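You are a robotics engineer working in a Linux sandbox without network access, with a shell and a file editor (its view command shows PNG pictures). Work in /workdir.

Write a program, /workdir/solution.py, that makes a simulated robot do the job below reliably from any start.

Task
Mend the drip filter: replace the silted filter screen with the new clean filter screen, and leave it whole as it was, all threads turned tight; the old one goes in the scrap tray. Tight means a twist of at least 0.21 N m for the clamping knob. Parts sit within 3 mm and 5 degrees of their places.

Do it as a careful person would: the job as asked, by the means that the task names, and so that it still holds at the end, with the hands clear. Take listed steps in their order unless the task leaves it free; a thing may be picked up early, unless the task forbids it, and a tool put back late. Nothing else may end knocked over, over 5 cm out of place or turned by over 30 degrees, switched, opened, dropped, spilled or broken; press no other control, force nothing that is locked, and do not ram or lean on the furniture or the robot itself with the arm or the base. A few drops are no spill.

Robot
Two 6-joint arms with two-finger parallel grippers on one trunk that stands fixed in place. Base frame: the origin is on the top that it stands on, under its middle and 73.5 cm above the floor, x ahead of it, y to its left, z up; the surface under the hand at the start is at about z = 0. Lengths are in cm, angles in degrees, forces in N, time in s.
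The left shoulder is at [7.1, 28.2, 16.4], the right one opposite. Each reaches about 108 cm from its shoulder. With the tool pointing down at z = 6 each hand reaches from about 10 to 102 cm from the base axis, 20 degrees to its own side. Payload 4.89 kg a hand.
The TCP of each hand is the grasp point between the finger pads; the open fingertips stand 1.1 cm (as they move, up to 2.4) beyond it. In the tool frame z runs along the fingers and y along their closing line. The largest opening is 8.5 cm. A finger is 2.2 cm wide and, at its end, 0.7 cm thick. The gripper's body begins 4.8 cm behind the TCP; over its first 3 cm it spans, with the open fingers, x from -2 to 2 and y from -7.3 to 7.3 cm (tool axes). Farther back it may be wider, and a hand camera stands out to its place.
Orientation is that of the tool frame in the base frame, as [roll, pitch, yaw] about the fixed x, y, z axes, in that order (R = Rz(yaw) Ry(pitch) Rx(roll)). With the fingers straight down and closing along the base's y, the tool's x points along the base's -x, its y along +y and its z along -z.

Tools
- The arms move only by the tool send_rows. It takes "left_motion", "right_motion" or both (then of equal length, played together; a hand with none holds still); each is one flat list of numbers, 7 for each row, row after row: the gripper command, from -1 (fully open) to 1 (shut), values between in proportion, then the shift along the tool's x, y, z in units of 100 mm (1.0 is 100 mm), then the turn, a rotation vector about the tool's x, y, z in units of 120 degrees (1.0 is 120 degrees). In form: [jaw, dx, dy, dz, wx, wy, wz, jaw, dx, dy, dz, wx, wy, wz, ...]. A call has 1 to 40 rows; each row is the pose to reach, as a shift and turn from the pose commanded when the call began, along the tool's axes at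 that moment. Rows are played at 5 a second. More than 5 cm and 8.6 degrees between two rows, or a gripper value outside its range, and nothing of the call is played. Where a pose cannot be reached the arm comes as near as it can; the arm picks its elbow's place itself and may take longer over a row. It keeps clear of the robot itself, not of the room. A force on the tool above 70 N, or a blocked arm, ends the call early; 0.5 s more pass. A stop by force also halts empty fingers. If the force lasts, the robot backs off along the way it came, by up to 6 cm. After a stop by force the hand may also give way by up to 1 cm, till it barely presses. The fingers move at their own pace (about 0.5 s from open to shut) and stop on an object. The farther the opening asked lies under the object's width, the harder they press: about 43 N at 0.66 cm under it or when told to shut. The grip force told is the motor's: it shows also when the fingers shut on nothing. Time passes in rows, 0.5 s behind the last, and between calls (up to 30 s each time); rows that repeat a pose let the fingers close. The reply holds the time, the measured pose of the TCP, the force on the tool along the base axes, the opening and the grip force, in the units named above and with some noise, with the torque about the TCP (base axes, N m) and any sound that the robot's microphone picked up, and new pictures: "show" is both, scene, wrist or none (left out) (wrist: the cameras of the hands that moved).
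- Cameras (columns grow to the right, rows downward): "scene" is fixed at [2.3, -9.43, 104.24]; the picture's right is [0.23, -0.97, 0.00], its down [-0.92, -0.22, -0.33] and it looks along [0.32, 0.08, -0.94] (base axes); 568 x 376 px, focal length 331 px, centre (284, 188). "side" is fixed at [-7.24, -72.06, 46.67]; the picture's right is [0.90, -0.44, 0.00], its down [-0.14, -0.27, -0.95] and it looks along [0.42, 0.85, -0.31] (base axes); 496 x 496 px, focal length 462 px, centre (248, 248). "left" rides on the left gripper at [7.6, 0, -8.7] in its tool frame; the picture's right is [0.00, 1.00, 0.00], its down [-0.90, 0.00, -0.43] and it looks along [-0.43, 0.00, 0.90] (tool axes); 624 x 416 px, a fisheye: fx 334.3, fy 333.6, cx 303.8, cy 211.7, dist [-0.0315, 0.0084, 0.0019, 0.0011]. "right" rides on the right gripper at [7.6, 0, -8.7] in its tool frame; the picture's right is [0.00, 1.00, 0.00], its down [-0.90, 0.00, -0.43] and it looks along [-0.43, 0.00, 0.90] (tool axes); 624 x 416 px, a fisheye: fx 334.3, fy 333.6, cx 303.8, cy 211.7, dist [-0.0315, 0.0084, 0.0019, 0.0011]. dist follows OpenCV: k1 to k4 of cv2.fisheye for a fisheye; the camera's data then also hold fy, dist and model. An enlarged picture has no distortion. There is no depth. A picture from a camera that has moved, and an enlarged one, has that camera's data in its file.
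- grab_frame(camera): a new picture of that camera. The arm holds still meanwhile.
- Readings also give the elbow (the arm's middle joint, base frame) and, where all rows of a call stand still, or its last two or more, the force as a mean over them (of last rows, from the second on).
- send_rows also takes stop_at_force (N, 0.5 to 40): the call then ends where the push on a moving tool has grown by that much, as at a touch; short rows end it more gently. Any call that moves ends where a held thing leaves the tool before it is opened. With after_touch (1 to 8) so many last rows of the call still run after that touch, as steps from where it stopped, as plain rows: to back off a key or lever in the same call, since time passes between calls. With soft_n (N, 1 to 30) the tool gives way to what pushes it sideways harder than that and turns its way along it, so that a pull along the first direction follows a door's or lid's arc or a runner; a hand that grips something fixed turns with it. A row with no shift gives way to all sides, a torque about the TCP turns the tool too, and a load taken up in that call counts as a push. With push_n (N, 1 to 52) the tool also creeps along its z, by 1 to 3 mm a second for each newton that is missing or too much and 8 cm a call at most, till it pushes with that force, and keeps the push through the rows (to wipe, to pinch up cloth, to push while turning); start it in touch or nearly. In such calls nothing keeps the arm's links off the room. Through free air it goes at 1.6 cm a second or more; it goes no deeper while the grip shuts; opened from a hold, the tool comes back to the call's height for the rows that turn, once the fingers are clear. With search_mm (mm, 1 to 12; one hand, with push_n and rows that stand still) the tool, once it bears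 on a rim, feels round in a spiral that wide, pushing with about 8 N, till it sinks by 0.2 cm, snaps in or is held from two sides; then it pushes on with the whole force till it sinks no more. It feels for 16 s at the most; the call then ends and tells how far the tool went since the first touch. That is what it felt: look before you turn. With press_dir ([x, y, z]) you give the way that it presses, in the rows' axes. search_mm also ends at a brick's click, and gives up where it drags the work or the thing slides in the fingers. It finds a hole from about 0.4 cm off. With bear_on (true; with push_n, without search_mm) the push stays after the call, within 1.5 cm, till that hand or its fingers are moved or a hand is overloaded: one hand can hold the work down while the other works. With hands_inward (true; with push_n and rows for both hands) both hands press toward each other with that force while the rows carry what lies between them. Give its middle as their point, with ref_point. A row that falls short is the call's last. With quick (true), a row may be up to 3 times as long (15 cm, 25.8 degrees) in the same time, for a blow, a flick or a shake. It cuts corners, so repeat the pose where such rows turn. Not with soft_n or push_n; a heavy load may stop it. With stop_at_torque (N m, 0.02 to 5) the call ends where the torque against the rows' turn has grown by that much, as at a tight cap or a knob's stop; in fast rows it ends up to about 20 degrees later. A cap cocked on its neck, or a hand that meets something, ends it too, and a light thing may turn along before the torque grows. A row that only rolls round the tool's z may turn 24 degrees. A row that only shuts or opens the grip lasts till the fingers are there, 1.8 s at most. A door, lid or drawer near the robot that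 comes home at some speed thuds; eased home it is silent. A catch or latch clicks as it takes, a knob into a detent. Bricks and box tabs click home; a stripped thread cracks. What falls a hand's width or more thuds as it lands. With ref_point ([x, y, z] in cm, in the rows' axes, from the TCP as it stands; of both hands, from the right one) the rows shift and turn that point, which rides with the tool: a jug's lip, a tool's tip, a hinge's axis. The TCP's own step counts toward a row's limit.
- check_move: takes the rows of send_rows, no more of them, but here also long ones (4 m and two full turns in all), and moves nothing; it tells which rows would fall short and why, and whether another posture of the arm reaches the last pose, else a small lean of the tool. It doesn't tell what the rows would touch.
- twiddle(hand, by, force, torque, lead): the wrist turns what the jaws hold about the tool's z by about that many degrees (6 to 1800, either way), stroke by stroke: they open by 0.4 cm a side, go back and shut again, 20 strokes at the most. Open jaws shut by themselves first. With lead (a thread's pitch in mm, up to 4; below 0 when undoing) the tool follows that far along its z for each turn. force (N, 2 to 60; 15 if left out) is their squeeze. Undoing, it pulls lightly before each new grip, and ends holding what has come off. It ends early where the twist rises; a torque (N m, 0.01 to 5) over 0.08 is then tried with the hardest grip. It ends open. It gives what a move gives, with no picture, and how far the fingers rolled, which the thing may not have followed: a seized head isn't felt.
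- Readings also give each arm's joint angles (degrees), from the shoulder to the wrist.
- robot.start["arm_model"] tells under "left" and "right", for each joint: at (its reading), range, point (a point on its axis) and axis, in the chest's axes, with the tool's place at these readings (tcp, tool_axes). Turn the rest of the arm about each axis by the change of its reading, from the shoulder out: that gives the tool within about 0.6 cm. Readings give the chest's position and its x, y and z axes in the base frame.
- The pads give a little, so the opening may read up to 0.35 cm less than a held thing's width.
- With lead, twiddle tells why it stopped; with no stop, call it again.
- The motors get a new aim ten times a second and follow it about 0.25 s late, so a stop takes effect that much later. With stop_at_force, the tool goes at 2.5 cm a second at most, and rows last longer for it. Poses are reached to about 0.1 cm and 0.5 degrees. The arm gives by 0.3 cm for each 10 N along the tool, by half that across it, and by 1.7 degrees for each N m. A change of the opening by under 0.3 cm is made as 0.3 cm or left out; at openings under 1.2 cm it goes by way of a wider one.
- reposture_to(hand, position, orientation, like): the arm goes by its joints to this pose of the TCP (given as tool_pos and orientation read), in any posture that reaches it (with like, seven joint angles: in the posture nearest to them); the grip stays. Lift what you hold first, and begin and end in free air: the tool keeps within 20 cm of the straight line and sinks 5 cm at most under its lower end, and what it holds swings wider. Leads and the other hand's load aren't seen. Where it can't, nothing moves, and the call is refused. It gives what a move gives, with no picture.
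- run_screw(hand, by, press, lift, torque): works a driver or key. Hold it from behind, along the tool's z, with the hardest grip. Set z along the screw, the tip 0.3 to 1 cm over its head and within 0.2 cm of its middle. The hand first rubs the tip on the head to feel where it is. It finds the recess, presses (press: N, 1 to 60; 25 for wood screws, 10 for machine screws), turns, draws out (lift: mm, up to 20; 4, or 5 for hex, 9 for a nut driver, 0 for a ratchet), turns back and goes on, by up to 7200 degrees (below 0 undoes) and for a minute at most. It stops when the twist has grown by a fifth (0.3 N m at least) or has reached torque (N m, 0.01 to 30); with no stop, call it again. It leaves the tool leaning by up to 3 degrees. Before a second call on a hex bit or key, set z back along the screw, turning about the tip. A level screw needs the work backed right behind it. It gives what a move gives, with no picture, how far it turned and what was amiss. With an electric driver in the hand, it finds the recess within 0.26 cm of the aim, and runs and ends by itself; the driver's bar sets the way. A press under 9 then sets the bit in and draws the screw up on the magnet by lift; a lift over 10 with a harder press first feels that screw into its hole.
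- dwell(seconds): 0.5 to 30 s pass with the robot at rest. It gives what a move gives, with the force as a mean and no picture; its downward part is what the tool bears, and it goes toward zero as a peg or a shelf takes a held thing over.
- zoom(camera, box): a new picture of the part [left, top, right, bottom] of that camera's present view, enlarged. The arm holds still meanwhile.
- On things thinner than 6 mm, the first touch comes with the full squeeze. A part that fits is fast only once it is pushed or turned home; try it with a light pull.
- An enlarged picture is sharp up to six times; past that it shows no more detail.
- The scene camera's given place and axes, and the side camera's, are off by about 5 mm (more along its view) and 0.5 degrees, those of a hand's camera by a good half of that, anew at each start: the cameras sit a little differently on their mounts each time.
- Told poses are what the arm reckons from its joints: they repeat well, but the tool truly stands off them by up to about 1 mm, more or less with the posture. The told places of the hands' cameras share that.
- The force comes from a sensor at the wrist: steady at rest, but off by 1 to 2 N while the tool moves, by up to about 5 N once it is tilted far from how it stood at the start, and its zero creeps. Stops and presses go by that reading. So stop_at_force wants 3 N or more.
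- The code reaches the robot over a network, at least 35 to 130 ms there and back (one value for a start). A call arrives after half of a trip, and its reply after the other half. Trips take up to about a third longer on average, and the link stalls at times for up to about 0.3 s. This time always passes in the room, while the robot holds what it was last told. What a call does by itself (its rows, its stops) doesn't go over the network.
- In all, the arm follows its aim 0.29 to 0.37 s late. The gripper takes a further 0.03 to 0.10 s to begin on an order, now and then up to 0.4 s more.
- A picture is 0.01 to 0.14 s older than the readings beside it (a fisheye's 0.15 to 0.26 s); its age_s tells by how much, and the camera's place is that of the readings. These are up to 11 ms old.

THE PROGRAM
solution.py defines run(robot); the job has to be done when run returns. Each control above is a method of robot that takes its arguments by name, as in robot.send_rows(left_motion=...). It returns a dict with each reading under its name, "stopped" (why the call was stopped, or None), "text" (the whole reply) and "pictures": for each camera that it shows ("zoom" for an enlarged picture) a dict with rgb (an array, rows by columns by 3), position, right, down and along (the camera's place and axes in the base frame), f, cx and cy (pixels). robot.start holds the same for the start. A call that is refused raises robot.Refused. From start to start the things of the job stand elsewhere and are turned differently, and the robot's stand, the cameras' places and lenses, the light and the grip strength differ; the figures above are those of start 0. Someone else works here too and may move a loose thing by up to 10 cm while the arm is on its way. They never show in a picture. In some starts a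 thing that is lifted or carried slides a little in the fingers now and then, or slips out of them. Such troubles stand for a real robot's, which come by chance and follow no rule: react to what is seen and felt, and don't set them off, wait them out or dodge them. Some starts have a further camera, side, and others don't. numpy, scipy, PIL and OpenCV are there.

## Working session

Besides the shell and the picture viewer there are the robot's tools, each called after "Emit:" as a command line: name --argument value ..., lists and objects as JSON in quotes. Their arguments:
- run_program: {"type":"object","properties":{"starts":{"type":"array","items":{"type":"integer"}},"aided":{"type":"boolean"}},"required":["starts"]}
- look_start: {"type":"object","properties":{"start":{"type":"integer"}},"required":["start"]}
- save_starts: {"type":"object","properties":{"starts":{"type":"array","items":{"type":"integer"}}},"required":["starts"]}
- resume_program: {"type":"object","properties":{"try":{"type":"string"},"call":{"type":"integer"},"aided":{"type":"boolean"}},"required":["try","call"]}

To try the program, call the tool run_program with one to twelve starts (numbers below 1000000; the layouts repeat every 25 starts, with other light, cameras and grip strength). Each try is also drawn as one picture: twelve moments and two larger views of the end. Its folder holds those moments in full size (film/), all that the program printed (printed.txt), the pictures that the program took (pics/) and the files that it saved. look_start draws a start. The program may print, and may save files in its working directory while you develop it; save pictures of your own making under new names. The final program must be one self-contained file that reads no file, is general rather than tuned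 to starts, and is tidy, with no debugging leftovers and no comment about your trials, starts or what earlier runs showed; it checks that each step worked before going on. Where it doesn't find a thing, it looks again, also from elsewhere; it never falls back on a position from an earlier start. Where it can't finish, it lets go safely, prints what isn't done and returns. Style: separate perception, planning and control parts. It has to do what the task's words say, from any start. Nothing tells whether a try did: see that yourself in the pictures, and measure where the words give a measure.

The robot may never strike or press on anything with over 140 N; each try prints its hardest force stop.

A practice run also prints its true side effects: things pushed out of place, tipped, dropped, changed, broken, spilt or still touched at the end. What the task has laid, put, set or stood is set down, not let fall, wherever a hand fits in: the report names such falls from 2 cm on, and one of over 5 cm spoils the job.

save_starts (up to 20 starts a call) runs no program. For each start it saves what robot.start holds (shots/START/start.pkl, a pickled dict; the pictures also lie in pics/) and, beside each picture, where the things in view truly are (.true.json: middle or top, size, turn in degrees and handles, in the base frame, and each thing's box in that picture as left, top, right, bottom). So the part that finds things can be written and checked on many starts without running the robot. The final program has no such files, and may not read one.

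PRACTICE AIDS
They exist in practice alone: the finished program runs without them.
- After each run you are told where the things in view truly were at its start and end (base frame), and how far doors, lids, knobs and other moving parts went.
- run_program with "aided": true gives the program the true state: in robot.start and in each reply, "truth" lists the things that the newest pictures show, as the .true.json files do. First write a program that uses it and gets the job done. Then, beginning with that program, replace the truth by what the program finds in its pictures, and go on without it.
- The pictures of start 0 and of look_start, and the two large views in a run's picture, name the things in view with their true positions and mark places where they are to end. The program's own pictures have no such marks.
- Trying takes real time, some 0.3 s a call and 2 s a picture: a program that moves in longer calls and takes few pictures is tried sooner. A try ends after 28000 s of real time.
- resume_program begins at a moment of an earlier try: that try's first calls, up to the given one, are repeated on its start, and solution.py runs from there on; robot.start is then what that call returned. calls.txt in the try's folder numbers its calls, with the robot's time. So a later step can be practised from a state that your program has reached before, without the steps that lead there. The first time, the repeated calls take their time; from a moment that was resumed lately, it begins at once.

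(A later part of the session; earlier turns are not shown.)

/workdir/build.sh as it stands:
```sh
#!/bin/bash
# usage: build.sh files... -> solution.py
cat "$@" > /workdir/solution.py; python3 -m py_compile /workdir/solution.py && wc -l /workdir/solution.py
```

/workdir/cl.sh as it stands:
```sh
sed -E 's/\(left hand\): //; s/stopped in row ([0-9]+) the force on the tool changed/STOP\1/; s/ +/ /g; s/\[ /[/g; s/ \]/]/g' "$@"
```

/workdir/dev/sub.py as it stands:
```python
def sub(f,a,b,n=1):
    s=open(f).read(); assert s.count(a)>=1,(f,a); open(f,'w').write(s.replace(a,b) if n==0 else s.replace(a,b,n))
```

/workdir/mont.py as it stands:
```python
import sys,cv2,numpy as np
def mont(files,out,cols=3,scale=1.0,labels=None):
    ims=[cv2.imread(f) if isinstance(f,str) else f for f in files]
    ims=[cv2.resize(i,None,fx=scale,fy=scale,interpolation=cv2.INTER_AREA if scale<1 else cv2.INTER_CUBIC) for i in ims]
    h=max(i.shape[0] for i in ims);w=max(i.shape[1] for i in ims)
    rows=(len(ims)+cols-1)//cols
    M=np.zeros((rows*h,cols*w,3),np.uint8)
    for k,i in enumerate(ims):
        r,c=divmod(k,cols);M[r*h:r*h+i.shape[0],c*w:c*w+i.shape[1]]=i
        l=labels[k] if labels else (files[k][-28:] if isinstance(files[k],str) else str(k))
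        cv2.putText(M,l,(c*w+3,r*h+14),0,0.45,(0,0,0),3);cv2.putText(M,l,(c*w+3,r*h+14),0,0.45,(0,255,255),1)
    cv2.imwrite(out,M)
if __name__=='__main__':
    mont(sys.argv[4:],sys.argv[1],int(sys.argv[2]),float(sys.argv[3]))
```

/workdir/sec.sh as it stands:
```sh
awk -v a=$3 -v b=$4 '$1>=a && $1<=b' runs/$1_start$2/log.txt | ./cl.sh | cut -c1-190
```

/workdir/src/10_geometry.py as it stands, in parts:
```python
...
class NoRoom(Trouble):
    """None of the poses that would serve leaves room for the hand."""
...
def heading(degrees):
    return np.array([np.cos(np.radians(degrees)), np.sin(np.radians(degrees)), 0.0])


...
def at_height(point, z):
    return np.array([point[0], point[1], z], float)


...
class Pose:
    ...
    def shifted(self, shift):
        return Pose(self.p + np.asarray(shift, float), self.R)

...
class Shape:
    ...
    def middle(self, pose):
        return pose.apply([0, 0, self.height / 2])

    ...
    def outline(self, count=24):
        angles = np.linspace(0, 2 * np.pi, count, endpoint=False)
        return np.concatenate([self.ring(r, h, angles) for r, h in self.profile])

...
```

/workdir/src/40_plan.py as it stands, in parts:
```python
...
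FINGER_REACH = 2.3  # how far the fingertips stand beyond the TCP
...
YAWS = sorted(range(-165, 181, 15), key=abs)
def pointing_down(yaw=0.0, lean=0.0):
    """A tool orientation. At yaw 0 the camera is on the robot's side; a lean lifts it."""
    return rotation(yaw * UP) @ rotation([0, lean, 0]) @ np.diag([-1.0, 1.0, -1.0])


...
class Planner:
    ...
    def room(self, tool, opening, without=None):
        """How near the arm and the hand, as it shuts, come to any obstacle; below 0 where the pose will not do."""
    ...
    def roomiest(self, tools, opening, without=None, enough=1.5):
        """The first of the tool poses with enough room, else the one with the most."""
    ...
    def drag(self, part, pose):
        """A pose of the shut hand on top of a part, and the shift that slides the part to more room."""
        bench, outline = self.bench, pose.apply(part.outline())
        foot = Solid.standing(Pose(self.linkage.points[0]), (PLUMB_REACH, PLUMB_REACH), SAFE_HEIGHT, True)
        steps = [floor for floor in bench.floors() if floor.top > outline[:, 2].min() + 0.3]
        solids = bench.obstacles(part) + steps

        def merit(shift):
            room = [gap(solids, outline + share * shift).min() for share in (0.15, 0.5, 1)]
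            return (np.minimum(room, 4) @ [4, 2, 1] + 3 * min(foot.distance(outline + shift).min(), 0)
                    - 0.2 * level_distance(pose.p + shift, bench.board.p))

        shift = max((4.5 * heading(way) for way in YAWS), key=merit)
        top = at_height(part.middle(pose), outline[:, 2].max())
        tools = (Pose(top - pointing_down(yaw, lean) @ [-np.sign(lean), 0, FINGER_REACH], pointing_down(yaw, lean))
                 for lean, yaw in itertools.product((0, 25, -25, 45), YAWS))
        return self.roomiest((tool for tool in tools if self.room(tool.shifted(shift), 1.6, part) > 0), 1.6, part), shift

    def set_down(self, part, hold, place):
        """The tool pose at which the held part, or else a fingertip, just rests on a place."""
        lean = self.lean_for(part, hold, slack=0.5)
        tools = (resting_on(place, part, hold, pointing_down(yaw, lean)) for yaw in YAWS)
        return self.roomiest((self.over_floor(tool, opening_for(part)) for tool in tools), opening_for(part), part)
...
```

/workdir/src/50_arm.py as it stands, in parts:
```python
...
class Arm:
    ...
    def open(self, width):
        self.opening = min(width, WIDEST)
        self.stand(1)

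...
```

```bash
cd /workdir && cat dev/env.py | head; ./build.sh src/*.py && python3 dev/cases.py; time python3 dev/cover.py "[('clamping knob',3,'down',0),('clamping knob',3,'side',40),('housing',2,'side',70),('pressure cone',1,'down',0),('housing',2,'down',0)]"
```

```text
import sys,glob,pickle,os,time
sys.path.insert(0,'/workdir')
from mont import mont
for _f in sorted(glob.glob('/workdir/src/*.py')):
    exec(compile(open(_f).read(),_f,'exec'))
def load(run,s,tag='*'):
    return [dict(pickle.load(open(f,'rb')),file=f) for f in sorted(glob.glob(f'/workdir/runs/{run}_start{s}/d*_{tag}.pkl'))]
def starts(run): return sorted(int(d.split('start')[-1]) for d in glob.glob(f'/workdir/runs/{run}_start*'))
def truth(e,name):
    for t in e.get('truth') or []:
1936 /workdir/solution.py
23a f [42.66 26.36  3.54] yaw -135 swing [-20.  20.   0.] room 2.71 0.0s
23b f [35.61 14.24  4.58] yaw -120 swing [ 39. -22.   0.] room 0.63 0.1s
13 there is no room for the hand
14 f [17.56 26.4   4.43] yaw -61 swing [22. 12.  0.] room 5.81 0.1s
21 . [23.   26.27  3.57] yaw -90 swing [54.  0.  0.] room 0.29 0.5s
21b there is no room for the hand
19 there is no room for the hand
19b . [29.5  17.4   3.45] yaw -45 swing [0. 0. 0.] room 0.76 0.0s
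drag 13 [37.3   1.98  6.03] yaw -90 swing [45.  0.  0.] shift [ 2.25 -3.9   0.  ] in head [3.83 4.23 2.1 ] [0.08 4.5  0.  ] room 0.52 0.3s
drag 21b there is no room for the hand
drag 19 [32.95 18.85  5.84] yaw 45 swing [-32.  32.   0.] shift [-2.25  3.9   0.  ] in head [-0.5  -6.63  1.31] [-0.08 -4.5   0.  ] room 1.75 0.3s
drag 14 [17.46 26.67  9.02] yaw -30 swing [12. 22.  0.] shift [ 1.16 -4.35  0.  ] in head [  4.42 -12.8    3.7 ] [2.71 3.59 0.  ] room 6.86 0.1s
('clamping knob', 3, 'down', 0) | ('clamping knob', 3, 'side', 40 | ('housing', 2, 'side', 70)      | ('pressure cone', 1, 'down', 0) | ('housing', 2, 'down', 0)      
.................. ............ | ....................ff....fffff | ............      .........f... | ............................... | ................     ..........
................     d......... | ..................   ..dd...... | ...........         ...  fffff. | ................     d......... | ...............        ........
...............  ...   ........ | ................ ...   dddddf.. | .........         .. .     fff. | ...............  ...   ........ | ..............   ...    .......
.............   ....    ....... | ............... ...dd   dddff.. | ........         ...ff       f. | ..............  ....    ....... | ............    ......    .....
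............   ..dX       ..... | .............  ..dd       df... | .......           .ffff       . | ............   ..dd       ..... | ...........    .   ....    ....
...........  ..d        .   ... | ............ ..dd       d   ff. | .....            Xdddfff        | ...........  ..d        .  .... | .........    .       ....    ..
.........   .X         d..  ... | ........... .XXX      dd..  ... | ....            XXddff          | .........   .X         d..  ... | ........              ....   ..
........  ..          d..   ... | ......... .XX         ddf  .... | ..             fXXX             | ........  ..          d..   ... | .......   .            ..    ..
......   ..           ..   .... | ........ .dX        ddff f..... | .             ffXX              | .......  ..          ...  ..... | .....    .            ..    ...
.....   ..          d..  ...... | ......  .dd         ddf ff..... |              fXXf             . | .....   ..          d..  ...... | ....    .            ..   .....
....  ...           .   ....... | ..... ..dd         Xd  fff..... |             fXXf             f. | ....  ...           .   ....... | ..    ..                 ......
...  ...X         ..  ......... | .... ..ddd       Xff ffffff.... |            fXXX             fff | ...  ...X         ..  ......... | ..   ...                .......
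...  ..X        X.   .......... | ...  .dd       XXf  fffffff.... |        .fffXXX            fffff | ...  ..         X.   .......... | ..   ....             .........
....          d..   ........... | ....        dddff fffffffffff.. |        ...fXd            fffff. | ....          ...  ............ | ...    ....     .    ..........
....dd     Xd...  ............. | ....dd     ddfff ffffffffffff.. | ..       fffff         fffff... | .....d      d...  ............. | ....     .......   ............
.....ddX  d...   .............. | ....ddd   ffff  fffffffffffff.. | ...       fff         ......... | .....dXX  d...   .............. | ......    ....    .............
.....XXXX   .  ................ | .....dXdd   . .ffffffffffffff.. | .....   fff          ff........ | ......XXX   .  ................ | ........    .    ..............
.........dd   ................. | ....ddddddd ......fffffffffff.. | .......fffff       ffffff...... | ...........   ................. | .........      ................
real	0m54.514s
user	1m35.274s
sys	0m0.104s
```

```bash
cd /workdir && cp src/40_plan.py /tmp/40_plan_before.py && python3 - <<'EOF'
exec(open('dev/sub.py').read())
P='src/40_plan.py'
sub(P,'''        shift = max((4.5 * heading(way) for way in YAWS), key=merit)
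        top = at_height(part.middle(pose), outline[:, 2].max())
        tools = (Pose(top - pointing_down(yaw, lean) @ [-np.sign(lean), 0, FINGER_REACH], pointing_down(yaw, lean))
                 for lean, yaw in itertools.product((0, 25, -25, 45), YAWS))
        return self.roomiest((tool for tool in tools if self.room(tool.shifted(shift), 1.6, part) > 0), 1.6, part), shift
''','''        top = at_height(part.middle(pose), outline[:, 2].max())
        tools = [Pose(top - pointing_down(yaw, lean) @ [-np.sign(lean), 0, FINGER_REACH], pointing_down(yaw, lean))
                 for lean, yaw in itertools.product((0, 25, -25, 45), YAWS)]
        for shift in sorted((4.5 * heading(way) for way in YAWS), key=merit, reverse=True)[:5]:
            with contextlib.suppress(NoRoom):
                ending_free = (tool for tool in tools if self.room(tool.shifted(shift), 1.6, part) > 0)
                return self.roomiest(ending_free, 1.6, part), shift
        raise NoRoom(f"there is no room for the hand at the {part.name}")
''')
EOF
python3 dev/cases.py | tail -4; time python3 dev/cover.py "[('clamping knob',3,'down',0),('clamping knob',3,'side',40),('housing',2,'side',70),('pressure cone',1,'down',0)]"
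```

```text
drag 13 [37.3   1.98  6.03] yaw -90 swing [45.  0.  0.] shift [ 2.25 -3.9   0.  ] in head [3.83 4.23 2.1 ] [0.08 4.5  0.  ] room 0.52 0.4s
drag 21b [23.66 27.21  4.83] yaw -105 swing [ 43. -12.   0.] shift [ 2.25 -3.9   0.  ] in head [-12.91  -3.67   2.5 ] [ 4.47 -0.55  0.  ] room 0.86 0.5s
drag 19 [32.95 18.85  5.84] yaw 45 swing [-32.  32.   0.] shift [-2.25  3.9   0.  ] in head [-0.5  -6.63  1.31] [-0.08 -4.5   0.  ] room 1.75 0.3s
drag 14 [17.46 26.67  9.02] yaw -30 swing [12. 22.  0.] shift [ 1.16 -4.35  0.  ] in head [  4.42 -12.8    3.7 ] [2.71 3.59 0.  ] room 6.86 0.1s
('clamping knob', 3, 'down', 0) | ('clamping knob', 3, 'side', 40 | ('housing', 2, 'side', 70)      | ('pressure cone', 1, 'down', 0)
.................. ............ | ....................ff....fffff | ............      .........f... | ...............................
................     d......... | ..................   ..dd...... | ...........         ...  fffff. | ................     d.........
...............  ...   ........ | ................ ...   dddddf.. | .........         .. .     fff. | ...............  ...   ........
.............   ....    ....... | ............... ...dd   dddff.. | ........         ...ff       f. | ..............  ....    .......
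............   ..dX       ..... | .............  ..dd       df... | .......           .ffff       . | ............   ..dd       .....
...........  ..d        .   ... | ............ ..dd       d   ff. | .....            ddddfff        | ...........  ..d        .  ....
.........   .X         d..  ... | ........... .XXX      dd..  ... | ....            ddddff          | .........   .X         d..  ...
........  ..          d..   ... | ......... .XX         ddf  .... | ..             fXXd             | ........  ..          d..   ...
......   ..           ..   .... | ........ .dX        ddff f..... | .             ffXX              | .......  ..          ...  .....
.....   ..          d..  ...... | ......  .dd         ddf ff..... |              fXXf             . | .....   ..          d..  ......
....  ...           .   ....... | ..... ..dd         Xd  fff..... |             fXXf             f. | ....  ...           .   .......
...  ...X         ..  ......... | .... ..ddd       Xff ffffff.... |            fXXX             fff | ...  ...X         ..  .........
...  ..X        X.   .......... | ...  .dd       XXf  fffffff.... |        .fffddd            fffff | ...  ..         X.   ..........
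....          d..   ........... | ....        dddff fffffffffff.. |        ...fdd            fffff. | ....          ...  ............
....dd     Xd...  ............. | ....dd     ddfff ffffffffffff.. | ..       fffff         fffff... | .....d      d...  .............
.....ddX  d...   .............. | ....ddd   ffff  fffffffffffff.. | ...       fff         ......... | .....ddX  d...   ..............
.....dXXd   .  ................ | .....dXdd   . .ffffffffffffff.. | .....   fff          ff........ | ......Xdd   .  ................
.........dd   ................. | ....ddddddd ......fffffffffff.. | .......fffff       ffffff...... | ...........   .................
real	1m13.994s
user	2m12.122s
sys	0m0.159s
```

```bash
cd /workdir && ./build.sh src/*.py dev/trace.py dev/x18.py
```

```text
2028 /workdir/solution.py
```

Emit:
run_program --starts '[22,13,14,2,7,16]' --aided true

```text
start 22: the program ran to its end; ended at 1010 s after 584 calls; force stops 0; side effects: none; picture: runs/057_start22/film.png
truly, at the start (base frame, cm): filter head middle [38.0, 3.9, 9.4], turned -90.0 degrees; clean filter screen middle [27.4, 5.6, 4.9], turned 15.0 degrees; filter housing middle [38.0, 3.9, 11.6], turned -90.0 degrees; clamping knob middle [38.0, 3.9, 17.5], turned -90.0 degrees; filter scrap top [41.6, -16.5, 1.3], turned -89.0 degrees; drip filter leaflet middle [63.9, -1.2, 13.3], turned -91.0 degrees; scrap tray middle [41.6, -16.5, 2.2], turned -89.0 degrees; filter parts board middle [34.2, 14.4, 0.5], turned -89.0 degrees
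truly, at the end (base frame, cm): filter head middle [38.0, 4.0, 9.4], turned -90.0 degrees; clean filter screen middle [38.0, 4.0, 10.4], turned 16.0 degrees; filter housing middle [38.1, 4.0, 11.5], turned -90.0 degrees; clamping knob middle [38.0, 4.0, 17.5], turned 174.0 degrees; silted filter screen middle [41.6, -16.6, 5.3], turned -90.0 degrees; filter scrap top [41.6, -16.5, 1.3], turned -89.0 degrees; filter parts board middle [34.2, 14.4, 0.5], turned -89.0 degrees
161.6  FORCED DROP clamping knob d 6.7 ([44.5, 3.1, 2.4], 40)
395.4 While trying to take off the pressure cone: the part slipped out of the fingers.
580.1 While trying to fit the pressure cone: the pressure cone is no longer where it was.
638.1  FORCED DROP pressure cone d 6.4 ([45.8, 7.2, 1.7], 0)
760.4 While trying to fit the housing: the housing did not sit well in the fingers.
1009.8 The filter is mended.

start 13: the program ran to its end; ended at 1004 s after 561 calls; force stops 0; side effects: none; picture: runs/057_start13/film.png
truly, at the start (base frame, cm): filter head middle [38.4, 8.5, 9.4], turned -149.0 degrees; clean filter screen middle [21.1, -6.6, 4.9], turned 153.0 degrees; filter housing middle [38.4, 8.5, 11.6], turned -149.0 degrees; clamping knob middle [38.4, 8.5, 17.5], turned -149.0 degrees; filter scrap top [41.9, -27.4, 1.3], turned -91.0 degrees; drip filter leaflet middle [64.6, -9.3, 13.3], turned -89.0 degrees; scrap tray middle [41.9, -27.4, 2.2], turned -91.0 degrees; basil seed tin lid middle [66.0, 54.2, 1.8], turned 95.0 degrees; basil seed tin middle [66.0, 54.2, 1.0], turned 95.0 degrees
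truly, at the end (base frame, cm): filter head middle [38.4, 8.5, 9.4], turned -149.0 degrees; clean filter screen middle [38.4, 8.5, 10.4], turned 153.0 degrees; filter housing middle [38.4, 8.5, 11.5], turned -150.0 degrees; clamping knob middle [38.4, 8.5, 17.5], turned 70.0 degrees; silted filter screen middle [41.7, -27.5, 5.3], turned -148.0 degrees; filter scrap top [41.9, -27.4, 1.3], turned -91.0 degrees
149.2  FORCED DROP clamping knob d 5.7 ([37.2, 3.0, 2.9], 0)
210.2   drag [39.38 -1.85  4.85] by [ 2.25 -3.9   0.  ] F [-0.4 -1.7 -1.2]
210.2 While trying to take off the clamping knob: there is no room for the hand.
677.7  FORCED DROP clamping knob d 7.8 ([36.9, 16.1, 1.7], 0)
727.2 While trying to screw the clamping knob tight: the hand cannot get to [36.8 16.1  6. ] that way: it met something.
1003.8 The filter is mended.

start 14: the program ran to its end; ended at 2186 s after 1520 calls; force stops 0; side effects: none; picture: runs/057_start14/film.png
truly, at the start (base frame, cm): filter head middle [32.7, 17.8, 9.4], turned -128.0 degrees; clean filter screen middle [29.6, -10.5, 4.9], turned -13.0 degrees; filter housing middle [32.7, 17.8, 11.6], turned -128.0 degrees; clamping knob middle [32.7, 17.8, 17.5], turned -128.0 degrees; filter scrap top [18.9, -5.7, 1.3], turned -9.0 degrees; drip filter leaflet middle [61.5, 3.0, 13.3], turned -91.0 degrees; filter parts board middle [31.6, 14.4, 0.5], turned -90.0 degrees; scrap tray middle [18.9, -5.7, 2.2], turned -9.0 degrees
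truly, at the end (base frame, cm): filter head middle [32.7, 17.8, 9.4], turned -128.0 degrees; clean filter screen middle [32.7, 17.8, 10.4], turned -13.0 degrees; pressure cone middle [32.7, 17.8, 15.2], turned -27.0 degrees; filter housing middle [64.9, 47.1, 2.8], turned -59.0 degrees; clamping knob middle [39.5, 0.5, 1.7], turned 134.0 degrees; silted filter screen middle [19.0, -5.9, 5.3], turned -129.0 degrees; filter scrap top [18.9, -5.7, 1.3], turned -9.0 degrees; filter parts board middle [31.6, 14.4, 0.5], turned -90.0 degrees; drip filter leaflet middle [61.5, 3.0, 13.3], turned -91.0 degrees
245.8  FORCED DROP pressure cone d 3.5 ([37.4, 10.0, 1.7], 0)
493.7  FORCED DROP housing d 4.7 ([20.1, 26.8, 3.7], 90)
612.1 While trying to fit the housing: the part slipped out of the fingers.
806.6 While trying to fit the housing: the housing was not found.
2185.6 Not done: fit the housing; screw the clamping knob tight; see that the silted screen is still in the tray

start 2: the program ran to its end; ended at 3201 s after 1562 calls; force stops 0; side effects: filter knob on the floor; picture: runs/057_start2/film.png
truly, at the start (base frame, cm): filter head middle [28.3, 11.9, 9.4], turned -57.0 degrees; clean filter screen middle [28.7, -15.2, 4.9], turned -167.0 degrees; filter housing middle [28.3, 11.9, 11.6], turned -57.0 degrees; clamping knob middle [28.3, 11.9, 17.5], turned -57.0 degrees; filter scrap top [40.1, -21.2, 1.3], turned -90.0 degrees; drip filter leaflet middle [63.0, -1.9, 13.3], turned -92.0 degrees; scrap tray middle [40.1, -21.2, 2.2], turned -90.0 degrees
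truly, at the end (base frame, cm): filter head middle [28.3, 11.9, 9.4], turned -57.0 degrees; clean filter screen middle [28.3, 11.9, 10.4], turned -168.0 degrees; filter housing middle [28.3, 11.9, 11.6], turned -30.0 degrees; clamping knob middle [-20.8, 22.6, -71.9], turned 152.0 degrees; silted filter screen middle [40.0, -21.4, 5.3], turned -56.0 degrees; filter scrap top [40.1, -21.2, 1.3], turned -90.0 degrees; filter parts board middle [32.8, 9.7, 0.5], turned -90.0 degrees
202.1  FORCED DROP housing d 3.6 ([35.8, 17.9, 4.3], 98)
641.2  FORCED DROP clamping knob d 4.6 ([-20.8, 22.6, -71.9], 90)
924.0 While trying to screw the clamping knob tight: the clamping knob was not found.
3201.4 Not done: screw the clamping knob tight; see that the silted screen is still in the tray

start 7: the program ran to its end; ended at 2667 s after 1167 calls; force stops 0; side effects: filter knob on the floor; picture: runs/057_start7/film.png
truly, at the start (base frame, cm): filter head middle [31.8, 8.4, 9.4], turned -124.0 degrees; clean filter screen middle [18.9, -13.4, 4.9], turned -45.0 degrees; filter housing middle [31.8, 8.4, 11.6], turned -124.0 degrees; clamping knob middle [31.8, 8.4, 17.5], turned -124.0 degrees; filter scrap top [35.2, -15.1, 1.3], turned -99.0 degrees; drip filter leaflet middle [62.8, -6.5, 13.3], turned -90.0 degrees; scrap tray middle [35.2, -15.1, 2.2], turned -99.0 degrees; filter parts board middle [33.2, 4.7, 0.5], turned -89.0 degrees
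truly, at the end (base frame, cm): filter head middle [31.8, 8.4, 9.4], turned -124.0 degrees; clean filter screen middle [18.9, -13.4, 4.9], turned -45.0 degrees; filter housing middle [31.8, 8.3, 11.6], turned -124.0 degrees; clamping knob middle [15.9, -20.1, -72.7], turned 127.0 degrees; filter scrap top [35.2, -15.1, 1.3], turned -99.0 degrees
153.7  FORCED DROP clamping knob d 6.5 ([15.9, -20.1, -72.7], 180)
411.5 While trying to take off the clamping knob: the clamping knob was not found.
2666.5 Not done: take off the clamping knob; take off the housing; take off the pressure cone; put the silted screen in the scrap

start 16: the program ran to its end; ended at 925 s after 527 calls; force stops 0; side effects: none; picture: runs/057_start16/film.png
truly, at the start (base frame, cm): filter head middle [38.1, 7.8, 9.4], turned -103.0 degrees; clean filter screen middle [22.3, -0.9, 4.9], turned 12.0 degrees; filter housing middle [38.1, 7.8, 11.6], turned -103.0 degrees; clamping knob middle [38.1, 7.8, 17.5], turned -103.0 degrees; filter scrap top [33.1, -19.6, 1.3], turned 34.0 degrees; drip filter leaflet middle [64.3, -6.8, 13.3], turned -90.0 degrees; scrap tray middle [33.1, -19.6, 2.2], turned 34.0 degrees; basil seed tin lid middle [66.0, 59.2, 1.8], turned 95.0 degrees; basil seed tin middle [66.0, 59.2, 1.0], turned 95.0 degrees
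truly, at the end (base frame, cm): filter head middle [38.1, 7.9, 9.4], turned -103.0 degrees; clean filter screen middle [38.1, 7.9, 10.4], turned 12.0 degrees; filter housing middle [38.1, 7.9, 11.5], turned -71.0 degrees; clamping knob middle [38.1, 7.9, 17.5], turned 174.0 degrees; silted filter screen middle [33.0, -19.7, 5.3], turned -103.0 degrees; filter scrap top [33.1, -19.6, 1.3], turned 34.0 degrees; filter parts board middle [36.2, 8.1, 0.5], turned -91.0 degrees
281.0  FORCED DROP pressure cone d 6.4 ([35.0, 13.5, 2.9], 0)
525.5  FORCED DROP housing d 6.2 ([24.3, 18.0, 3.7], 90)
924.8 The filter is mended.
```

```bash
cd /workdir && ./build.sh src/*.py && cp solution.py dev/solution_058.py && awk 'length>125' solution.py | wc -l; ./sec.sh 057 14 490 830 | head -70
```

```text
1939 /workdir/solution.py
0
 493.7 FORCED DROP housing d 4.7 ([20.1, 26.8, 3.7], 90)
 493.7 While trying to fit the housing: forced.
 493.7 recover
 498.4 pick_up housing
 504.5 find_plan #67 (array([32.55, 17.65, 0.]), 52)
 504.5 sightings #67 housing [20.1 26.6 3.7] [34. 23.3 4.9] true [20.1, 26.8, 3.7]
 519.9 fit_anyhow #70 housing 0.74 ev 215 col 1.00 [20.1 26.83 3.68] tilt 90.0 hd 119 err [-0. 0.03 -0.02] true tilt 90
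 535.7 fit_near #71 housing 0.81 [20.1 26.85 3.7] tilt 90.0 err [0. 0.05 -0.] true tilt 90
 540.8 fit_near #72 housing 0.58 [20.1 26.85 3.86] tilt 88.9 err [-0. 0.05 0.16] true tilt 90
 542.9 shut_on w 5.56 F [0.9 -0.1 1.5]
 545.1 fit_held #73 housing 0.51 moved [-0.03 0.02 0.13] swing 0.7 tilt 89.5 err [0. -0.03 0.05] true tilt 90
 550.2 is_bare_board [35.38 -11.44 0.9] True
 550.2 set_down
 550.2 fit_held #75 housing 0.67 moved [-0.01 0. 0.04] swing 0.2 tilt 114.7 err [0. 0.07 -0.03] true tilt 115
 563.0 fit_held #76 housing 0.63 moved [0.03 0.02 -0.08] swing 0.3 tilt 90.0 err [-0.01 -0. 0.02] true tilt 91
 567.9 stop: row 12 the force [35.75, -11.5, 4.38] [0.5, 0.1, 1.8] [-0.07, -0.05, 0.04] 5.56
 571.2 pick_up housing
 573.9 fit_near #77 housing 0.80 [35.45 -11.44 3.64] tilt 90.1 err [0.05 0.06 -0.06] true tilt 90
 591.7 fit_near #78 housing 0.80 [35.44 -11.44 3.66] tilt 89.9 err [0.04 0.06 -0.04] true tilt 90
 597.0 fit_near #79 housing 0.73 [35.46 -11.41 3.69] tilt 89.6 err [0.06 0.09 -0.01] true tilt 90
 598.5 shut_on w 5.56 F [1.2 -2.7 -0.7]
 600.8 fit_held #80 housing 0.74 moved [0.01 -0.03 0.04] swing 0.5 tilt 90.1 err [0.01 0.06 0.01] true tilt 90
 609.6 is_bare_board [41.9 38.49 0.9] True
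 609.6 set_down
 609.6 fit_held #82 housing 0.70 moved [0. -0. -0.01] swing 0.1 tilt 53.8 err [-0.07 -0. -0.02] true tilt 54
 612.1 stop: row 7 the held t [43.75, 38.18, 29.81] [1.6, -1.8, 0.7] [0.22, 0.22, 0.2] 0.0
 612.1 While trying to fit the housing: the part slipped out of the fingers.
 612.1 recover
 616.8 pick_up housing
 622.6 find_plan #83 (array([32.25, 17.45, 0.]), 52)
 622.6 sightings #83 housing [34.5 24.3 4.9] [37.8 21.7 4.9] true [64.9, 47.1, 2.8]
 639.6 fit_anyhow #86 housing 0.41 ev -32 col 1.00 [37.76 24.23 0.65] tilt 80.0 hd -38 err [-27.14 -22.87 -2.15] true tilt 90
 650.3 fit_anyhow #89 housing 0.43 ev -16 col 1.00 [37.42 24.29 1.58] tilt 88.4 hd -38 err [-27.48 -22.81 -1.22] true tilt 90
 658.0 find_plan #90 (array([32.55, 17.55, 0.]), 53)
 658.0 sightings #90 housing [54.1 8.4 2.8] [34.2 15.1 4.9] true [64.9, 47.1, 2.8]
 672.9 fit_anyhow #93 housing 0.33 ev -79 col 1.00 [57.15 9.7 1.03] tilt 104.1 hd 179 err [-7.75 -37.4 -1.77] true tilt 90
 687.9 fit_anyhow #96 housing 0.27 ev -51 col 0.81 [33.35 16.51 0.6] tilt 15.2 hd 122 err [-31.55 -30.59 -2.2] true tilt 90
 694.6 find_plan #97 (array([32.75, 17.5 , 0.]), 50)
 694.6 sightings #97 housing [31. 10.9 4.9] [53.9 -12.7 2.8] true [64.9, 47.1, 2.8]
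 708.2 fit_anyhow #100 housing 0.33 ev -96 col 0.62 [32.71 19.57 11.44] tilt 85.0 hd -38 err [-32.19 -27.53 8.64] true tilt 90
 721.3 fit_anyhow #103 housing 0.39 ev -38 col 0.88 [31.5 11.77 0.89] tilt 97.9 hd -126 err [-33.4 -35.33 -1.91] true tilt 90
 734.8 fit_anyhow #106 housing 0.29 ev -117 col 1.00 [55.82 -11.27 4.28] tilt 90.4 hd -91 err [-9.08 -58.37 1.48] true tilt 90
 741.9 find_plan #107 (array([32.42, 17.57, 0.]), 51)
 741.9 sightings #107 housing [54. 19.1 2.8] [33.9 23.9 4.9] true [64.9, 47.1, 2.8]
 757.0 fit_anyhow #110 housing 0.34 ev -89 col 0.52 [32.49 19.1 9.97] tilt 85.0 hd -38 err [-32.41 -28. 7.17] true tilt 90
 768.6 fit_anyhow #113 housing 0.32 ev -89 col 1.00 [54.89 18.62 1.29] tilt 97.6 hd -91 err [-10.01 -28.48 -1.51] true tilt 90
 783.8 fit_anyhow #116 housing 0.40 ev -41 col 1.00 [37.7 24.13 0.62] tilt 79.7 hd -38 err [-27.2 -22.97 -2.18] true tilt 90
 789.2 find_plan #117 (array([32.25, 17.45, 0.]), 52)
 789.2 sightings #117 housing [38.1 21.3 4.9] [34.7 24. 4.9] true [64.9, 47.1, 2.8]
 806.6 fit_anyhow #120 housing 0.44 ev -7 col 1.00 [37.53 24.42 1.11] tilt 90.6 hd 142 err [-27.37 -22.68 -1.69] true tilt 90
 806.6 While trying to fit the housing: the housing was not found.
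 806.6 recover
 809.6 pick_up housing
 813.4 find_plan #121 (array([32.55, 17.65, 0.]), 52)
 813.4 sightings #121 housing [54.4 18.1 2.8] [54.2 8.2 2.8] true [64.9, 47.1, 2.8]
 826.3 fit_anyhow #124 housing 0.38 ev -52 col 1.00 [54.9 18.84 0.92] tilt 90.1 hd -91 err [-10. -28.26 -1.88] true tilt 90
```

Emit:
run_program --starts '[1012,1013,1014,1015,1016,1017,1018,1019,1020,1021,1022,1023]'

```text
start 1012: the program ran to its end; ended at 670 s after 366 calls; force stops 0; side effects: none; picture: runs/058_start1012/film.png
truly, at the start (base frame, cm): filter head middle [33.0, 11.6, 9.4], turned -76.0 degrees; clean filter screen middle [19.0, -7.0, 4.9], turned -29.0 degrees; filter housing middle [33.0, 11.6, 11.6], turned -76.0 degrees; clamping knob middle [33.0, 11.6, 17.5], turned -76.0 degrees; filter scrap top [37.4, -25.5, 1.3], turned -95.0 degrees; drip filter leaflet middle [64.3, -6.8, 13.3], turned -90.0 degrees; scrap tray middle [37.4, -25.5, 2.2], turned -95.0 degrees
truly, at the end (base frame, cm): filter head middle [33.0, 11.6, 9.4], turned -76.0 degrees; clean filter screen middle [33.1, 11.6, 10.4], turned -29.0 degrees; filter housing middle [33.1, 11.6, 11.5], turned -72.0 degrees; clamping knob middle [33.0, 11.6, 17.5], turned -89.0 degrees; silted filter screen middle [37.3, -25.6, 5.3], turned -76.0 degrees; filter scrap top [37.4, -25.5, 1.3], turned -95.0 degrees
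Done: clear the other arm away.
Done: find the things.
Done: calibrate the camera.
Done: take off the clamping knob.
Done: take off the housing.
Done: take off the pressure cone.
Done: put the silted screen in the scrap tray.
Done: fit the clean screen.
Done: fit the pressure cone.
Done: fit the housing.
Done: screw the clamping knob tight.
Done: see that the silted screen is still in the tray.
The filter is mended.

start 1013: the program ran to its end; ended at 693 s after 376 calls; force stops 0; side effects: none; picture: runs/058_start1013/film.png
truly, at the start (base frame, cm): filter head middle [38.4, 8.5, 9.4], turned -149.0 degrees; clean filter screen middle [21.1, -6.6, 4.9], turned 153.0 degrees; filter housing middle [38.4, 8.5, 11.6], turned -149.0 degrees; clamping knob middle [38.4, 8.5, 17.5], turned -149.0 degrees; filter scrap top [41.9, -27.4, 1.3], turned -91.0 degrees; drip filter leaflet middle [64.6, -9.3, 13.3], turned -89.0 degrees; scrap tray middle [41.9, -27.4, 2.2], turned -91.0 degrees; basil seed tin lid middle [66.0, 54.2, 1.8], turned 95.0 degrees; basil seed tin middle [66.0, 54.2, 1.0], turned 95.0 degrees
truly, at the end (base frame, cm): filter head middle [38.4, 8.5, 9.4], turned -148.0 degrees; clean filter screen middle [38.4, 8.5, 10.4], turned 153.0 degrees; filter housing middle [38.4, 8.5, 11.5], turned -148.0 degrees; clamping knob middle [38.4, 8.5, 17.5], turned 135.0 degrees; silted filter screen middle [41.7, -27.4, 5.3], turned -148.0 degrees; filter scrap top [41.9, -27.4, 1.3], turned -91.0 degrees
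Done: clear the other arm away.
Done: find the things.
Done: calibrate the camera.
Done: take off the clamping knob.
Done: take off the housing.
Done: take off the pressure cone.
Done: put the silted screen in the scrap tray.
Done: fit the clean screen.
Done: fit the pressure cone.
Done: fit the housing.
Done: screw the clamping knob tight.
Done: see that the silted screen is still in the tray.
The filter is mended.

start 1014: the program ran to its end; ended at 690 s after 389 calls; force stops 0; side effects: none; picture: runs/058_start1014/film.png
truly, at the start (base frame, cm): filter head middle [32.7, 17.8, 9.4], turned -128.0 degrees; clean filter screen middle [29.6, -10.5, 4.9], turned -13.0 degrees; filter housing middle [32.7, 17.8, 11.6], turned -128.0 degrees; clamping knob middle [32.7, 17.8, 17.5], turned -128.0 degrees; filter scrap top [18.9, -5.7, 1.3], turned -9.0 degrees; drip filter leaflet middle [61.5, 3.0, 13.3], turned -91.0 degrees; basil seed tin lid middle [66.0, 59.2, 1.8], turned 95.0 degrees; basil seed tin middle [66.0, 59.2, 1.0], turned 95.0 degrees
truly, at the end (base frame, cm): filter head middle [32.7, 17.8, 9.4], turned -128.0 degrees; clean filter screen middle [32.7, 17.9, 10.4], turned -13.0 degrees; filter housing middle [32.7, 17.8, 11.5], turned -128.0 degrees; clamping knob middle [32.7, 17.8, 17.5], turned -126.0 degrees; silted filter screen middle [18.9, -5.7, 5.3], turned -129.0 degrees; filter scrap top [18.9, -5.7, 1.3], turned -9.0 degrees; filter parts board middle [31.6, 14.4, 0.5], turned -90.0 degrees; drip filter leaflet middle [61.5, 3.0, 13.3], turned -91.0 degrees
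Done: clear the other arm away.
Done: find the things.
Done: calibrate the camera.
Done: take off the clamping knob.
Done: take off the housing.
Done: take off the pressure cone.
Done: put the silted screen in the scrap tray.
Done: fit the clean screen.
Done: fit the pressure cone.
Done: fit the housing.
Done: screw the clamping knob tight.
Done: see that the silted screen is still in the tray.
The filter is mended.

start 1015: the program ran to its end; ended at 642 s after 360 calls; force stops 0; side effects: none; picture: runs/058_start1015/film.png
truly, at the start (base frame, cm): filter head middle [30.9, 22.2, 9.4], turned -97.0 degrees; clean filter screen middle [25.2, -8.7, 4.9], turned -47.0 degrees; filter housing middle [30.9, 22.2, 11.6], turned -97.0 degrees; clamping knob middle [30.9, 22.2, 17.5], turned -97.0 degrees; filter scrap top [37.5, -6.2, 1.3], turned 97.0 degrees; drip filter leaflet middle [63.7, -4.9, 13.3], turned -89.0 degrees; scrap tray middle [37.5, -6.2, 2.2], turned 97.0 degrees
truly, at the end (base frame, cm): filter head middle [30.8, 22.2, 9.4], turned -97.0 degrees; clean filter screen middle [30.9, 22.2, 10.4], turned -47.0 degrees; filter housing middle [30.8, 22.2, 11.5], turned -97.0 degrees; clamping knob middle [30.8, 22.2, 17.5], turned -120.0 degrees; silted filter screen middle [37.4, -6.3, 5.3], turned -96.0 degrees; filter scrap top [37.5, -6.2, 1.3], turned 97.0 degrees; filter parts board middle [34.0, 14.1, 0.5], turned -89.0 degrees
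Done: clear the other arm away.
Done: find the things.
Done: calibrate the camera.
Done: take off the clamping knob.
Done: take off the housing.
Done: take off the pressure cone.
Done: put the silted screen in the scrap tray.
Done: fit the clean screen.
Done: fit the pressure cone.
Done: fit the housing.
Done: screw the clamping knob tight.
Done: see that the silted screen is still in the tray.
The filter is mended.

start 1016: the program ran to its end; ended at 700 s after 394 calls; force stops 0; side effects: none; picture: runs/058_start1016/film.png
truly, at the start (base frame, cm): filter head middle [38.1, 7.8, 9.4], turned -103.0 degrees; clean filter screen middle [22.3, -0.9, 4.9], turned 12.0 degrees; filter housing middle [38.1, 7.8, 11.6], turned -103.0 degrees; clamping knob middle [38.1, 7.8, 17.5], turned -103.0 degrees; filter scrap top [33.1, -19.6, 1.3], turned 34.0 degrees; drip filter leaflet middle [64.3, -6.8, 13.3], turned -90.0 degrees; scrap tray middle [33.1, -19.6, 2.2], turned 34.0 degrees
truly, at the end (base frame, cm): filter head middle [38.1, 7.9, 9.4], turned -103.0 degrees; clean filter screen middle [38.1, 7.8, 10.4], turned 11.0 degrees; filter housing middle [38.1, 7.9, 11.5], turned -103.0 degrees; clamping knob middle [38.1, 7.9, 17.5], turned -131.0 degrees; silted filter screen middle [33.0, -19.7, 5.3], turned -103.0 degrees; filter scrap top [33.1, -19.6, 1.3], turned 34.0 degrees; filter parts board middle [36.2, 8.1, 0.5], turned -91.0 degrees
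Done: clear the other arm away.
Done: find the things.
Done: calibrate the camera.
Done: take off the clamping knob.
Done: take off the housing.
Done: take off the pressure cone.
Done: put the silted screen in the scrap tray.
Done: fit the clean screen.
While trying to fit the pressure cone: the pressure cone is no longer where it was.
Done: fit the pressure cone.
Done: fit the housing.
Done: screw the clamping knob tight.
Done: see that the silted screen is still in the tray.
The filter is mended.

start 1017: the program ran to its end; ended at 666 s after 378 calls; force stops 0; side effects: none; picture: runs/058_start1017/film.png
truly, at the start (base frame, cm): filter head middle [24.8, 21.8, 9.4], turned -108.0 degrees; clean filter screen middle [15.2, -2.2, 4.9], turned 124.0 degrees; filter housing middle [24.8, 21.8, 11.6], turned -108.0 degrees; clamping knob middle [24.8, 21.8, 17.5], turned -108.0 degrees; filter scrap top [36.8, -18.5, 1.3], turned -91.0 degrees; drip filter leaflet middle [59.3, -11.8, 13.3], turned -90.0 degrees; basil seed tin lid middle [61.0, 54.2, 1.8], turned 95.0 degrees; filter parts board middle [30.3, 12.6, 0.5], turned -91.0 degrees; basil seed tin middle [61.0, 54.2, 1.0], turned 95.0 degrees; scrap tray middle [36.8, -18.5, 2.2], turned -91.0 degrees
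truly, at the end (base frame, cm): filter head middle [24.8, 21.8, 9.4], turned -107.0 degrees; clean filter screen middle [24.8, 21.8, 10.4], turned 109.0 degrees; filter housing middle [24.9, 21.8, 11.5], turned -108.0 degrees; clamping knob middle [24.8, 21.8, 17.5], turned -124.0 degrees; silted filter screen middle [36.6, -18.6, 5.3], turned -107.0 degrees; filter scrap top [36.8, -18.5, 1.3], turned -91.0 degrees; filter parts board middle [30.3, 12.6, 0.5], turned -91.0 degrees
Done: clear the other arm away.
Done: find the things.
Done: calibrate the camera.
Done: take off the clamping knob.
Done: take off the housing.
Done: take off the pressure cone.
Done: put the silted screen in the scrap tray.
Done: fit the clean screen.
Done: fit the pressure cone.
Done: fit the housing.
Done: screw the clamping knob tight.
Done: see that the silted screen is still in the tray.
The filter is mended.

start 1018: the program ran to its end; ended at 656 s after 371 calls; force stops 0; side effects: none; picture: runs/058_start1018/film.png
truly, at the start (base frame, cm): filter head middle [36.8, 5.6, 9.4], turned -99.0 degrees; clean filter screen middle [24.1, -18.3, 4.9], turned 93.0 degrees; filter housing middle [36.8, 5.6, 11.6], turned -99.0 degrees; clamping knob middle [36.8, 5.6, 17.5], turned -99.0 degrees; filter scrap top [40.8, -24.5, 1.3], turned -92.0 degrees; drip filter leaflet middle [64.3, -6.8, 13.3], turned -90.0 degrees; scrap tray middle [40.8, -24.5, 2.2], turned -92.0 degrees; filter parts board middle [34.9, 6.8, 0.5], turned -92.0 degrees
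truly, at the end (base frame, cm): filter head middle [36.8, 5.6, 9.4], turned -99.0 degrees; clean filter screen middle [36.9, 5.5, 10.4], turned 91.0 degrees; filter housing middle [36.9, 5.6, 11.5], turned -99.0 degrees; clamping knob middle [36.8, 5.6, 17.5], turned -93.0 degrees; silted filter screen middle [40.6, -24.6, 5.3], turned -99.0 degrees; filter scrap top [40.8, -24.5, 1.3], turned -92.0 degrees; filter parts board middle [34.9, 6.8, 0.5], turned -92.0 degrees
Done: clear the other arm away.
Done: find the things.
Done: calibrate the camera.
Done: take off the clamping knob.
Done: take off the housing.
Done: take off the pressure cone.
Done: put the silted screen in the scrap tray.
Done: fit the clean screen.
Done: fit the pressure cone.
Done: fit the housing.
Done: screw the clamping knob tight.
Done: see that the silted screen is still in the tray.
The filter is mended.

start 1019: the program ran to its end; ended at 672 s after 377 calls; force stops 0; side effects: none; picture: runs/058_start1019/film.png
truly, at the start (base frame, cm): filter head middle [35.5, 12.0, 9.4], turned -149.0 degrees; clean filter screen middle [19.0, -12.9, 4.9], turned 65.0 degrees; filter housing middle [35.5, 12.0, 11.6], turned -149.0 degrees; clamping knob middle [35.5, 12.0, 17.5], turned -149.0 degrees; filter scrap top [39.1, -18.2, 1.3], turned -91.0 degrees; drip filter leaflet middle [63.9, -7.2, 13.3], turned -89.0 degrees; scrap tray middle [39.1, -18.2, 2.2], turned -91.0 degrees
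truly, at the end (base frame, cm): filter head middle [35.5, 12.0, 9.4], turned -148.0 degrees; clean filter screen middle [35.6, 12.0, 10.4], turned 65.0 degrees; filter housing middle [35.6, 12.0, 11.5], turned -149.0 degrees; clamping knob middle [35.5, 12.0, 17.5], turned -176.0 degrees; silted filter screen middle [38.9, -18.2, 5.3], turned -148.0 degrees; filter scrap top [39.1, -18.2, 1.3], turned -91.0 degrees; filter parts board middle [32.9, 13.0, 0.5], turned -91.0 degrees
Done: clear the other arm away.
Done: find the things.
Done: calibrate the camera.
Done: take off the clamping knob.
Done: take off the housing.
Done: take off the pressure cone.
Done: put the silted screen in the scrap tray.
Done: fit the clean screen.
Done: fit the pressure cone.
Done: fit the housing.
Done: screw the clamping knob tight.
Done: see that the silted screen is still in the tray.
The filter is mended.

start 1020: the program ran to its end; ended at 685 s after 378 calls; force stops 0; side effects: none; picture: runs/058_start1020/film.png
truly, at the start (base frame, cm): filter head middle [34.3, 19.5, 9.4], turned -101.0 degrees; clean filter screen middle [33.0, 0.5, 4.9], turned 178.0 degrees; filter housing middle [34.3, 19.5, 11.6], turned -101.0 degrees; clamping knob middle [34.3, 19.5, 17.5], turned -101.0 degrees; filter scrap top [41.5, -12.5, 1.3], turned -88.0 degrees; drip filter leaflet middle [63.8, -9.0, 13.3], turned -92.0 degrees; scrap tray middle [41.5, -12.5, 2.2], turned -88.0 degrees; basil seed tin lid middle [66.0, 59.2, 1.8], turned 96.0 degrees; basil seed tin middle [66.0, 59.2, 1.0], turned 96.0 degrees
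truly, at the end (base frame, cm): filter head middle [34.3, 19.5, 9.4], turned -101.0 degrees; clean filter screen middle [34.3, 19.5, 10.4], turned 179.0 degrees; filter housing middle [34.3, 19.5, 11.5], turned -101.0 degrees; clamping knob middle [34.3, 19.5, 17.5], turned -123.0 degrees; silted filter screen middle [41.4, -12.6, 5.3], turned -100.0 degrees; filter scrap top [41.5, -12.4, 1.3], turned -88.0 degrees; filter parts board middle [33.1, 18.2, 0.5], turned -88.0 degrees
Done: clear the other arm away.
Done: find the things.
Done: calibrate the camera.
Done: take off the clamping knob.
Done: take off the housing.
Done: take off the pressure cone.
Done: put the silted screen in the scrap tray.
Done: fit the clean screen.
Done: fit the pressure cone.
Done: fit the housing.
Done: screw the clamping knob tight.
Done: see that the silted screen is still in the tray.
The filter is mended.

start 1021: the program ran to its end; ended at 705 s after 414 calls; force stops 0; side effects: none; picture: runs/058_start1021/film.png
truly, at the start (base frame, cm): filter head middle [34.6, 20.0, 9.4], turned -53.0 degrees; clean filter screen middle [19.1, 3.5, 4.9], turned 115.0 degrees; filter housing middle [34.6, 20.0, 11.6], turned -53.0 degrees; clamping knob middle [34.6, 20.0, 17.5], turned -53.0 degrees; filter scrap top [40.1, -19.5, 1.3], turned -92.0 degrees; drip filter leaflet middle [64.3, -6.8, 13.3], turned -90.0 degrees; filter parts board middle [34.1, 11.7, 0.5], turned -92.0 degrees; scrap tray middle [40.1, -19.5, 2.2], turned -92.0 degrees
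truly, at the end (base frame, cm): filter head middle [34.6, 20.0, 9.4], turned -52.0 degrees; clean filter screen middle [34.6, 20.0, 10.4], turned 124.0 degrees; filter housing middle [34.6, 20.0, 11.5], turned -52.0 degrees; clamping knob middle [34.6, 20.0, 17.5], turned -77.0 degrees; silted filter screen middle [40.0, -19.7, 5.3], turned -52.0 degrees; filter scrap top [40.1, -19.6, 1.3], turned -92.0 degrees; filter parts board middle [34.1, 11.7, 0.5], turned -92.0 degrees
Done: clear the other arm away.
Done: find the things.
Done: calibrate the camera.
Done: take off the clamping knob.
Done: take off the housing.
While trying to take off the pressure cone: the part slipped out of the fingers.
Done: take off the pressure cone.
Done: put the silted screen in the scrap tray.
Done: fit the clean screen.
Done: fit the pressure cone.
Done: fit the housing.
Done: screw the clamping knob tight.
Done: see that the silted screen is still in the tray.
The filter is mended.

start 1022: the program ran to its end; ended at 659 s after 385 calls; force stops 0; side effects: none; picture: runs/058_start1022/film.png
truly, at the start (base frame, cm): filter head middle [38.0, 3.9, 9.4], turned -90.0 degrees; clean filter screen middle [27.4, 5.6, 4.9], turned 15.0 degrees; filter housing middle [38.0, 3.9, 11.6], turned -90.0 degrees; clamping knob middle [38.0, 3.9, 17.5], turned -90.0 degrees; filter scrap top [41.6, -16.5, 1.3], turned -89.0 degrees; drip filter leaflet middle [63.9, -1.2, 13.3], turned -91.0 degrees; scrap tray middle [41.6, -16.5, 2.2], turned -89.0 degrees; filter parts board middle [34.2, 14.4, 0.5], turned -89.0 degrees
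truly, at the end (base frame, cm): filter head middle [38.0, 4.0, 9.4], turned -90.0 degrees; clean filter screen middle [38.0, 3.9, 10.4], turned 15.0 degrees; filter housing middle [38.0, 4.0, 11.5], turned -90.0 degrees; clamping knob middle [38.0, 4.0, 17.5], turned -113.0 degrees; silted filter screen middle [41.5, -16.7, 5.3], turned -90.0 degrees; filter scrap top [41.6, -16.5, 1.3], turned -89.0 degrees; filter parts board middle [34.2, 14.4, 0.5], turned -89.0 degrees
Done: clear the other arm away.
Done: find the things.
Done: calibrate the camera.
Done: take off the clamping knob.
Done: take off the housing.
Done: take off the pressure cone.
Done: put the silted screen in the scrap tray.
Done: fit the clean screen.
Done: fit the pressure cone.
Done: fit the housing.
Done: screw the clamping knob tight.
Done: see that the silted screen is still in the tray.
The filter is mended.

start 1023: the program ran to its end; ended at 694 s after 383 calls; force stops 0; side effects: none; picture: runs/058_start1023/film.png
truly, at the start (base frame, cm): filter head middle [36.9, 21.1, 9.4], turned -43.0 degrees; clean filter screen middle [28.1, 3.4, 4.9], turned -58.0 degrees; filter housing middle [36.9, 21.1, 11.6], turned -43.0 degrees; clamping knob middle [36.9, 21.1, 17.5], turned -43.0 degrees; filter scrap top [41.9, -16.1, 1.3], turned -89.0 degrees; drip filter leaflet middle [64.3, -6.8, 13.3], turned -90.0 degrees; scrap tray middle [41.9, -16.1, 2.2], turned -89.0 degrees
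truly, at the end (base frame, cm): filter head middle [36.8, 21.0, 9.4], turned -43.0 degrees; clean filter screen middle [36.8, 21.0, 10.4], turned -51.0 degrees; filter housing middle [36.8, 21.0, 11.5], turned -44.0 degrees; clamping knob middle [36.8, 21.0, 17.5], turned -119.0 degrees; silted filter screen middle [41.7, -16.1, 5.3], turned -45.0 degrees; filter scrap top [41.9, -16.1, 1.3], turned -89.0 degrees; filter parts board middle [34.3, 14.7, 0.5], turned -89.0 degrees
Done: clear the other arm away.
Done: find the things.
Done: calibrate the camera.
Done: take off the clamping knob.
Done: take off the housing.
Done: take off the pressure cone.
Done: put the silted screen in the scrap tray.
Done: fit the clean screen.
Done: fit the pressure cone.
Done: fit the housing.
Done: screw the clamping knob tight.
Done: see that the silted screen is still in the tray.
The filter is mended.
```

```bash
cd /workdir && cat dev/inner43.py && python3 mont.py v/end058.png 4 0.6 runs/058_start*/film/11_*.png && sed 's/043/058/g' dev/inner43.py > dev/inner58.py && python3 dev/inner58.py; ls v/*058*
```

```text
import glob,cv2,numpy as np,sys
sys.path.insert(0,'/workdir')
from mont import mont
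out=[];lab=[]
for d in sorted(glob.glob('runs/043_start*')):
    best=None
    for f in sorted(glob.glob(d+'/pics/*_zoom.png')):
        im=cv2.imread(f); h=cv2.cvtColor(im,cv2.COLOR_BGR2HSV)
        y=((h[...,0]>19)&(h[...,0]<34)&(h[...,1]>150)&(h[...,2]>90)).mean()
        b=((h[...,0]>98)&(h[...,0]<122)&(h[...,1]>120)&(h[...,2]>50)).mean()
        if 0.08<y<0.17 and b>0.02: best=f
    print(d,best)
    if best: out.append(cv2.resize(cv2.imread(best),(300,300))); lab.append(d[-8:]+' '+best[-12:-9])
mont(out,'v/inner043.png',6,1.0,lab)
runs/058_start1012 runs/058_start1012/pics/286_zoom.png
runs/058_start1013 runs/058_start1013/pics/293_zoom.png
runs/058_start1014 runs/058_start1014/pics/321_zoom.png
runs/058_start1015 runs/058_start1015/pics/281_zoom.png
runs/058_start1016 runs/058_start1016/pics/310_zoom.png
runs/058_start1017 runs/058_start1017/pics/294_zoom.png
runs/058_start1018 runs/058_start1018/pics/287_zoom.png
runs/058_start1019 runs/058_start1019/pics/313_zoom.png
runs/058_start1020 runs/058_start1020/pics/292_zoom.png
runs/058_start1021 runs/058_start1021/pics/346_zoom.png
runs/058_start1022 runs/058_start1022/pics/297_zoom.png
runs/058_start1023 runs/058_start1023/pics/321_zoom.png
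v/end058.png
v/inner058.png
```

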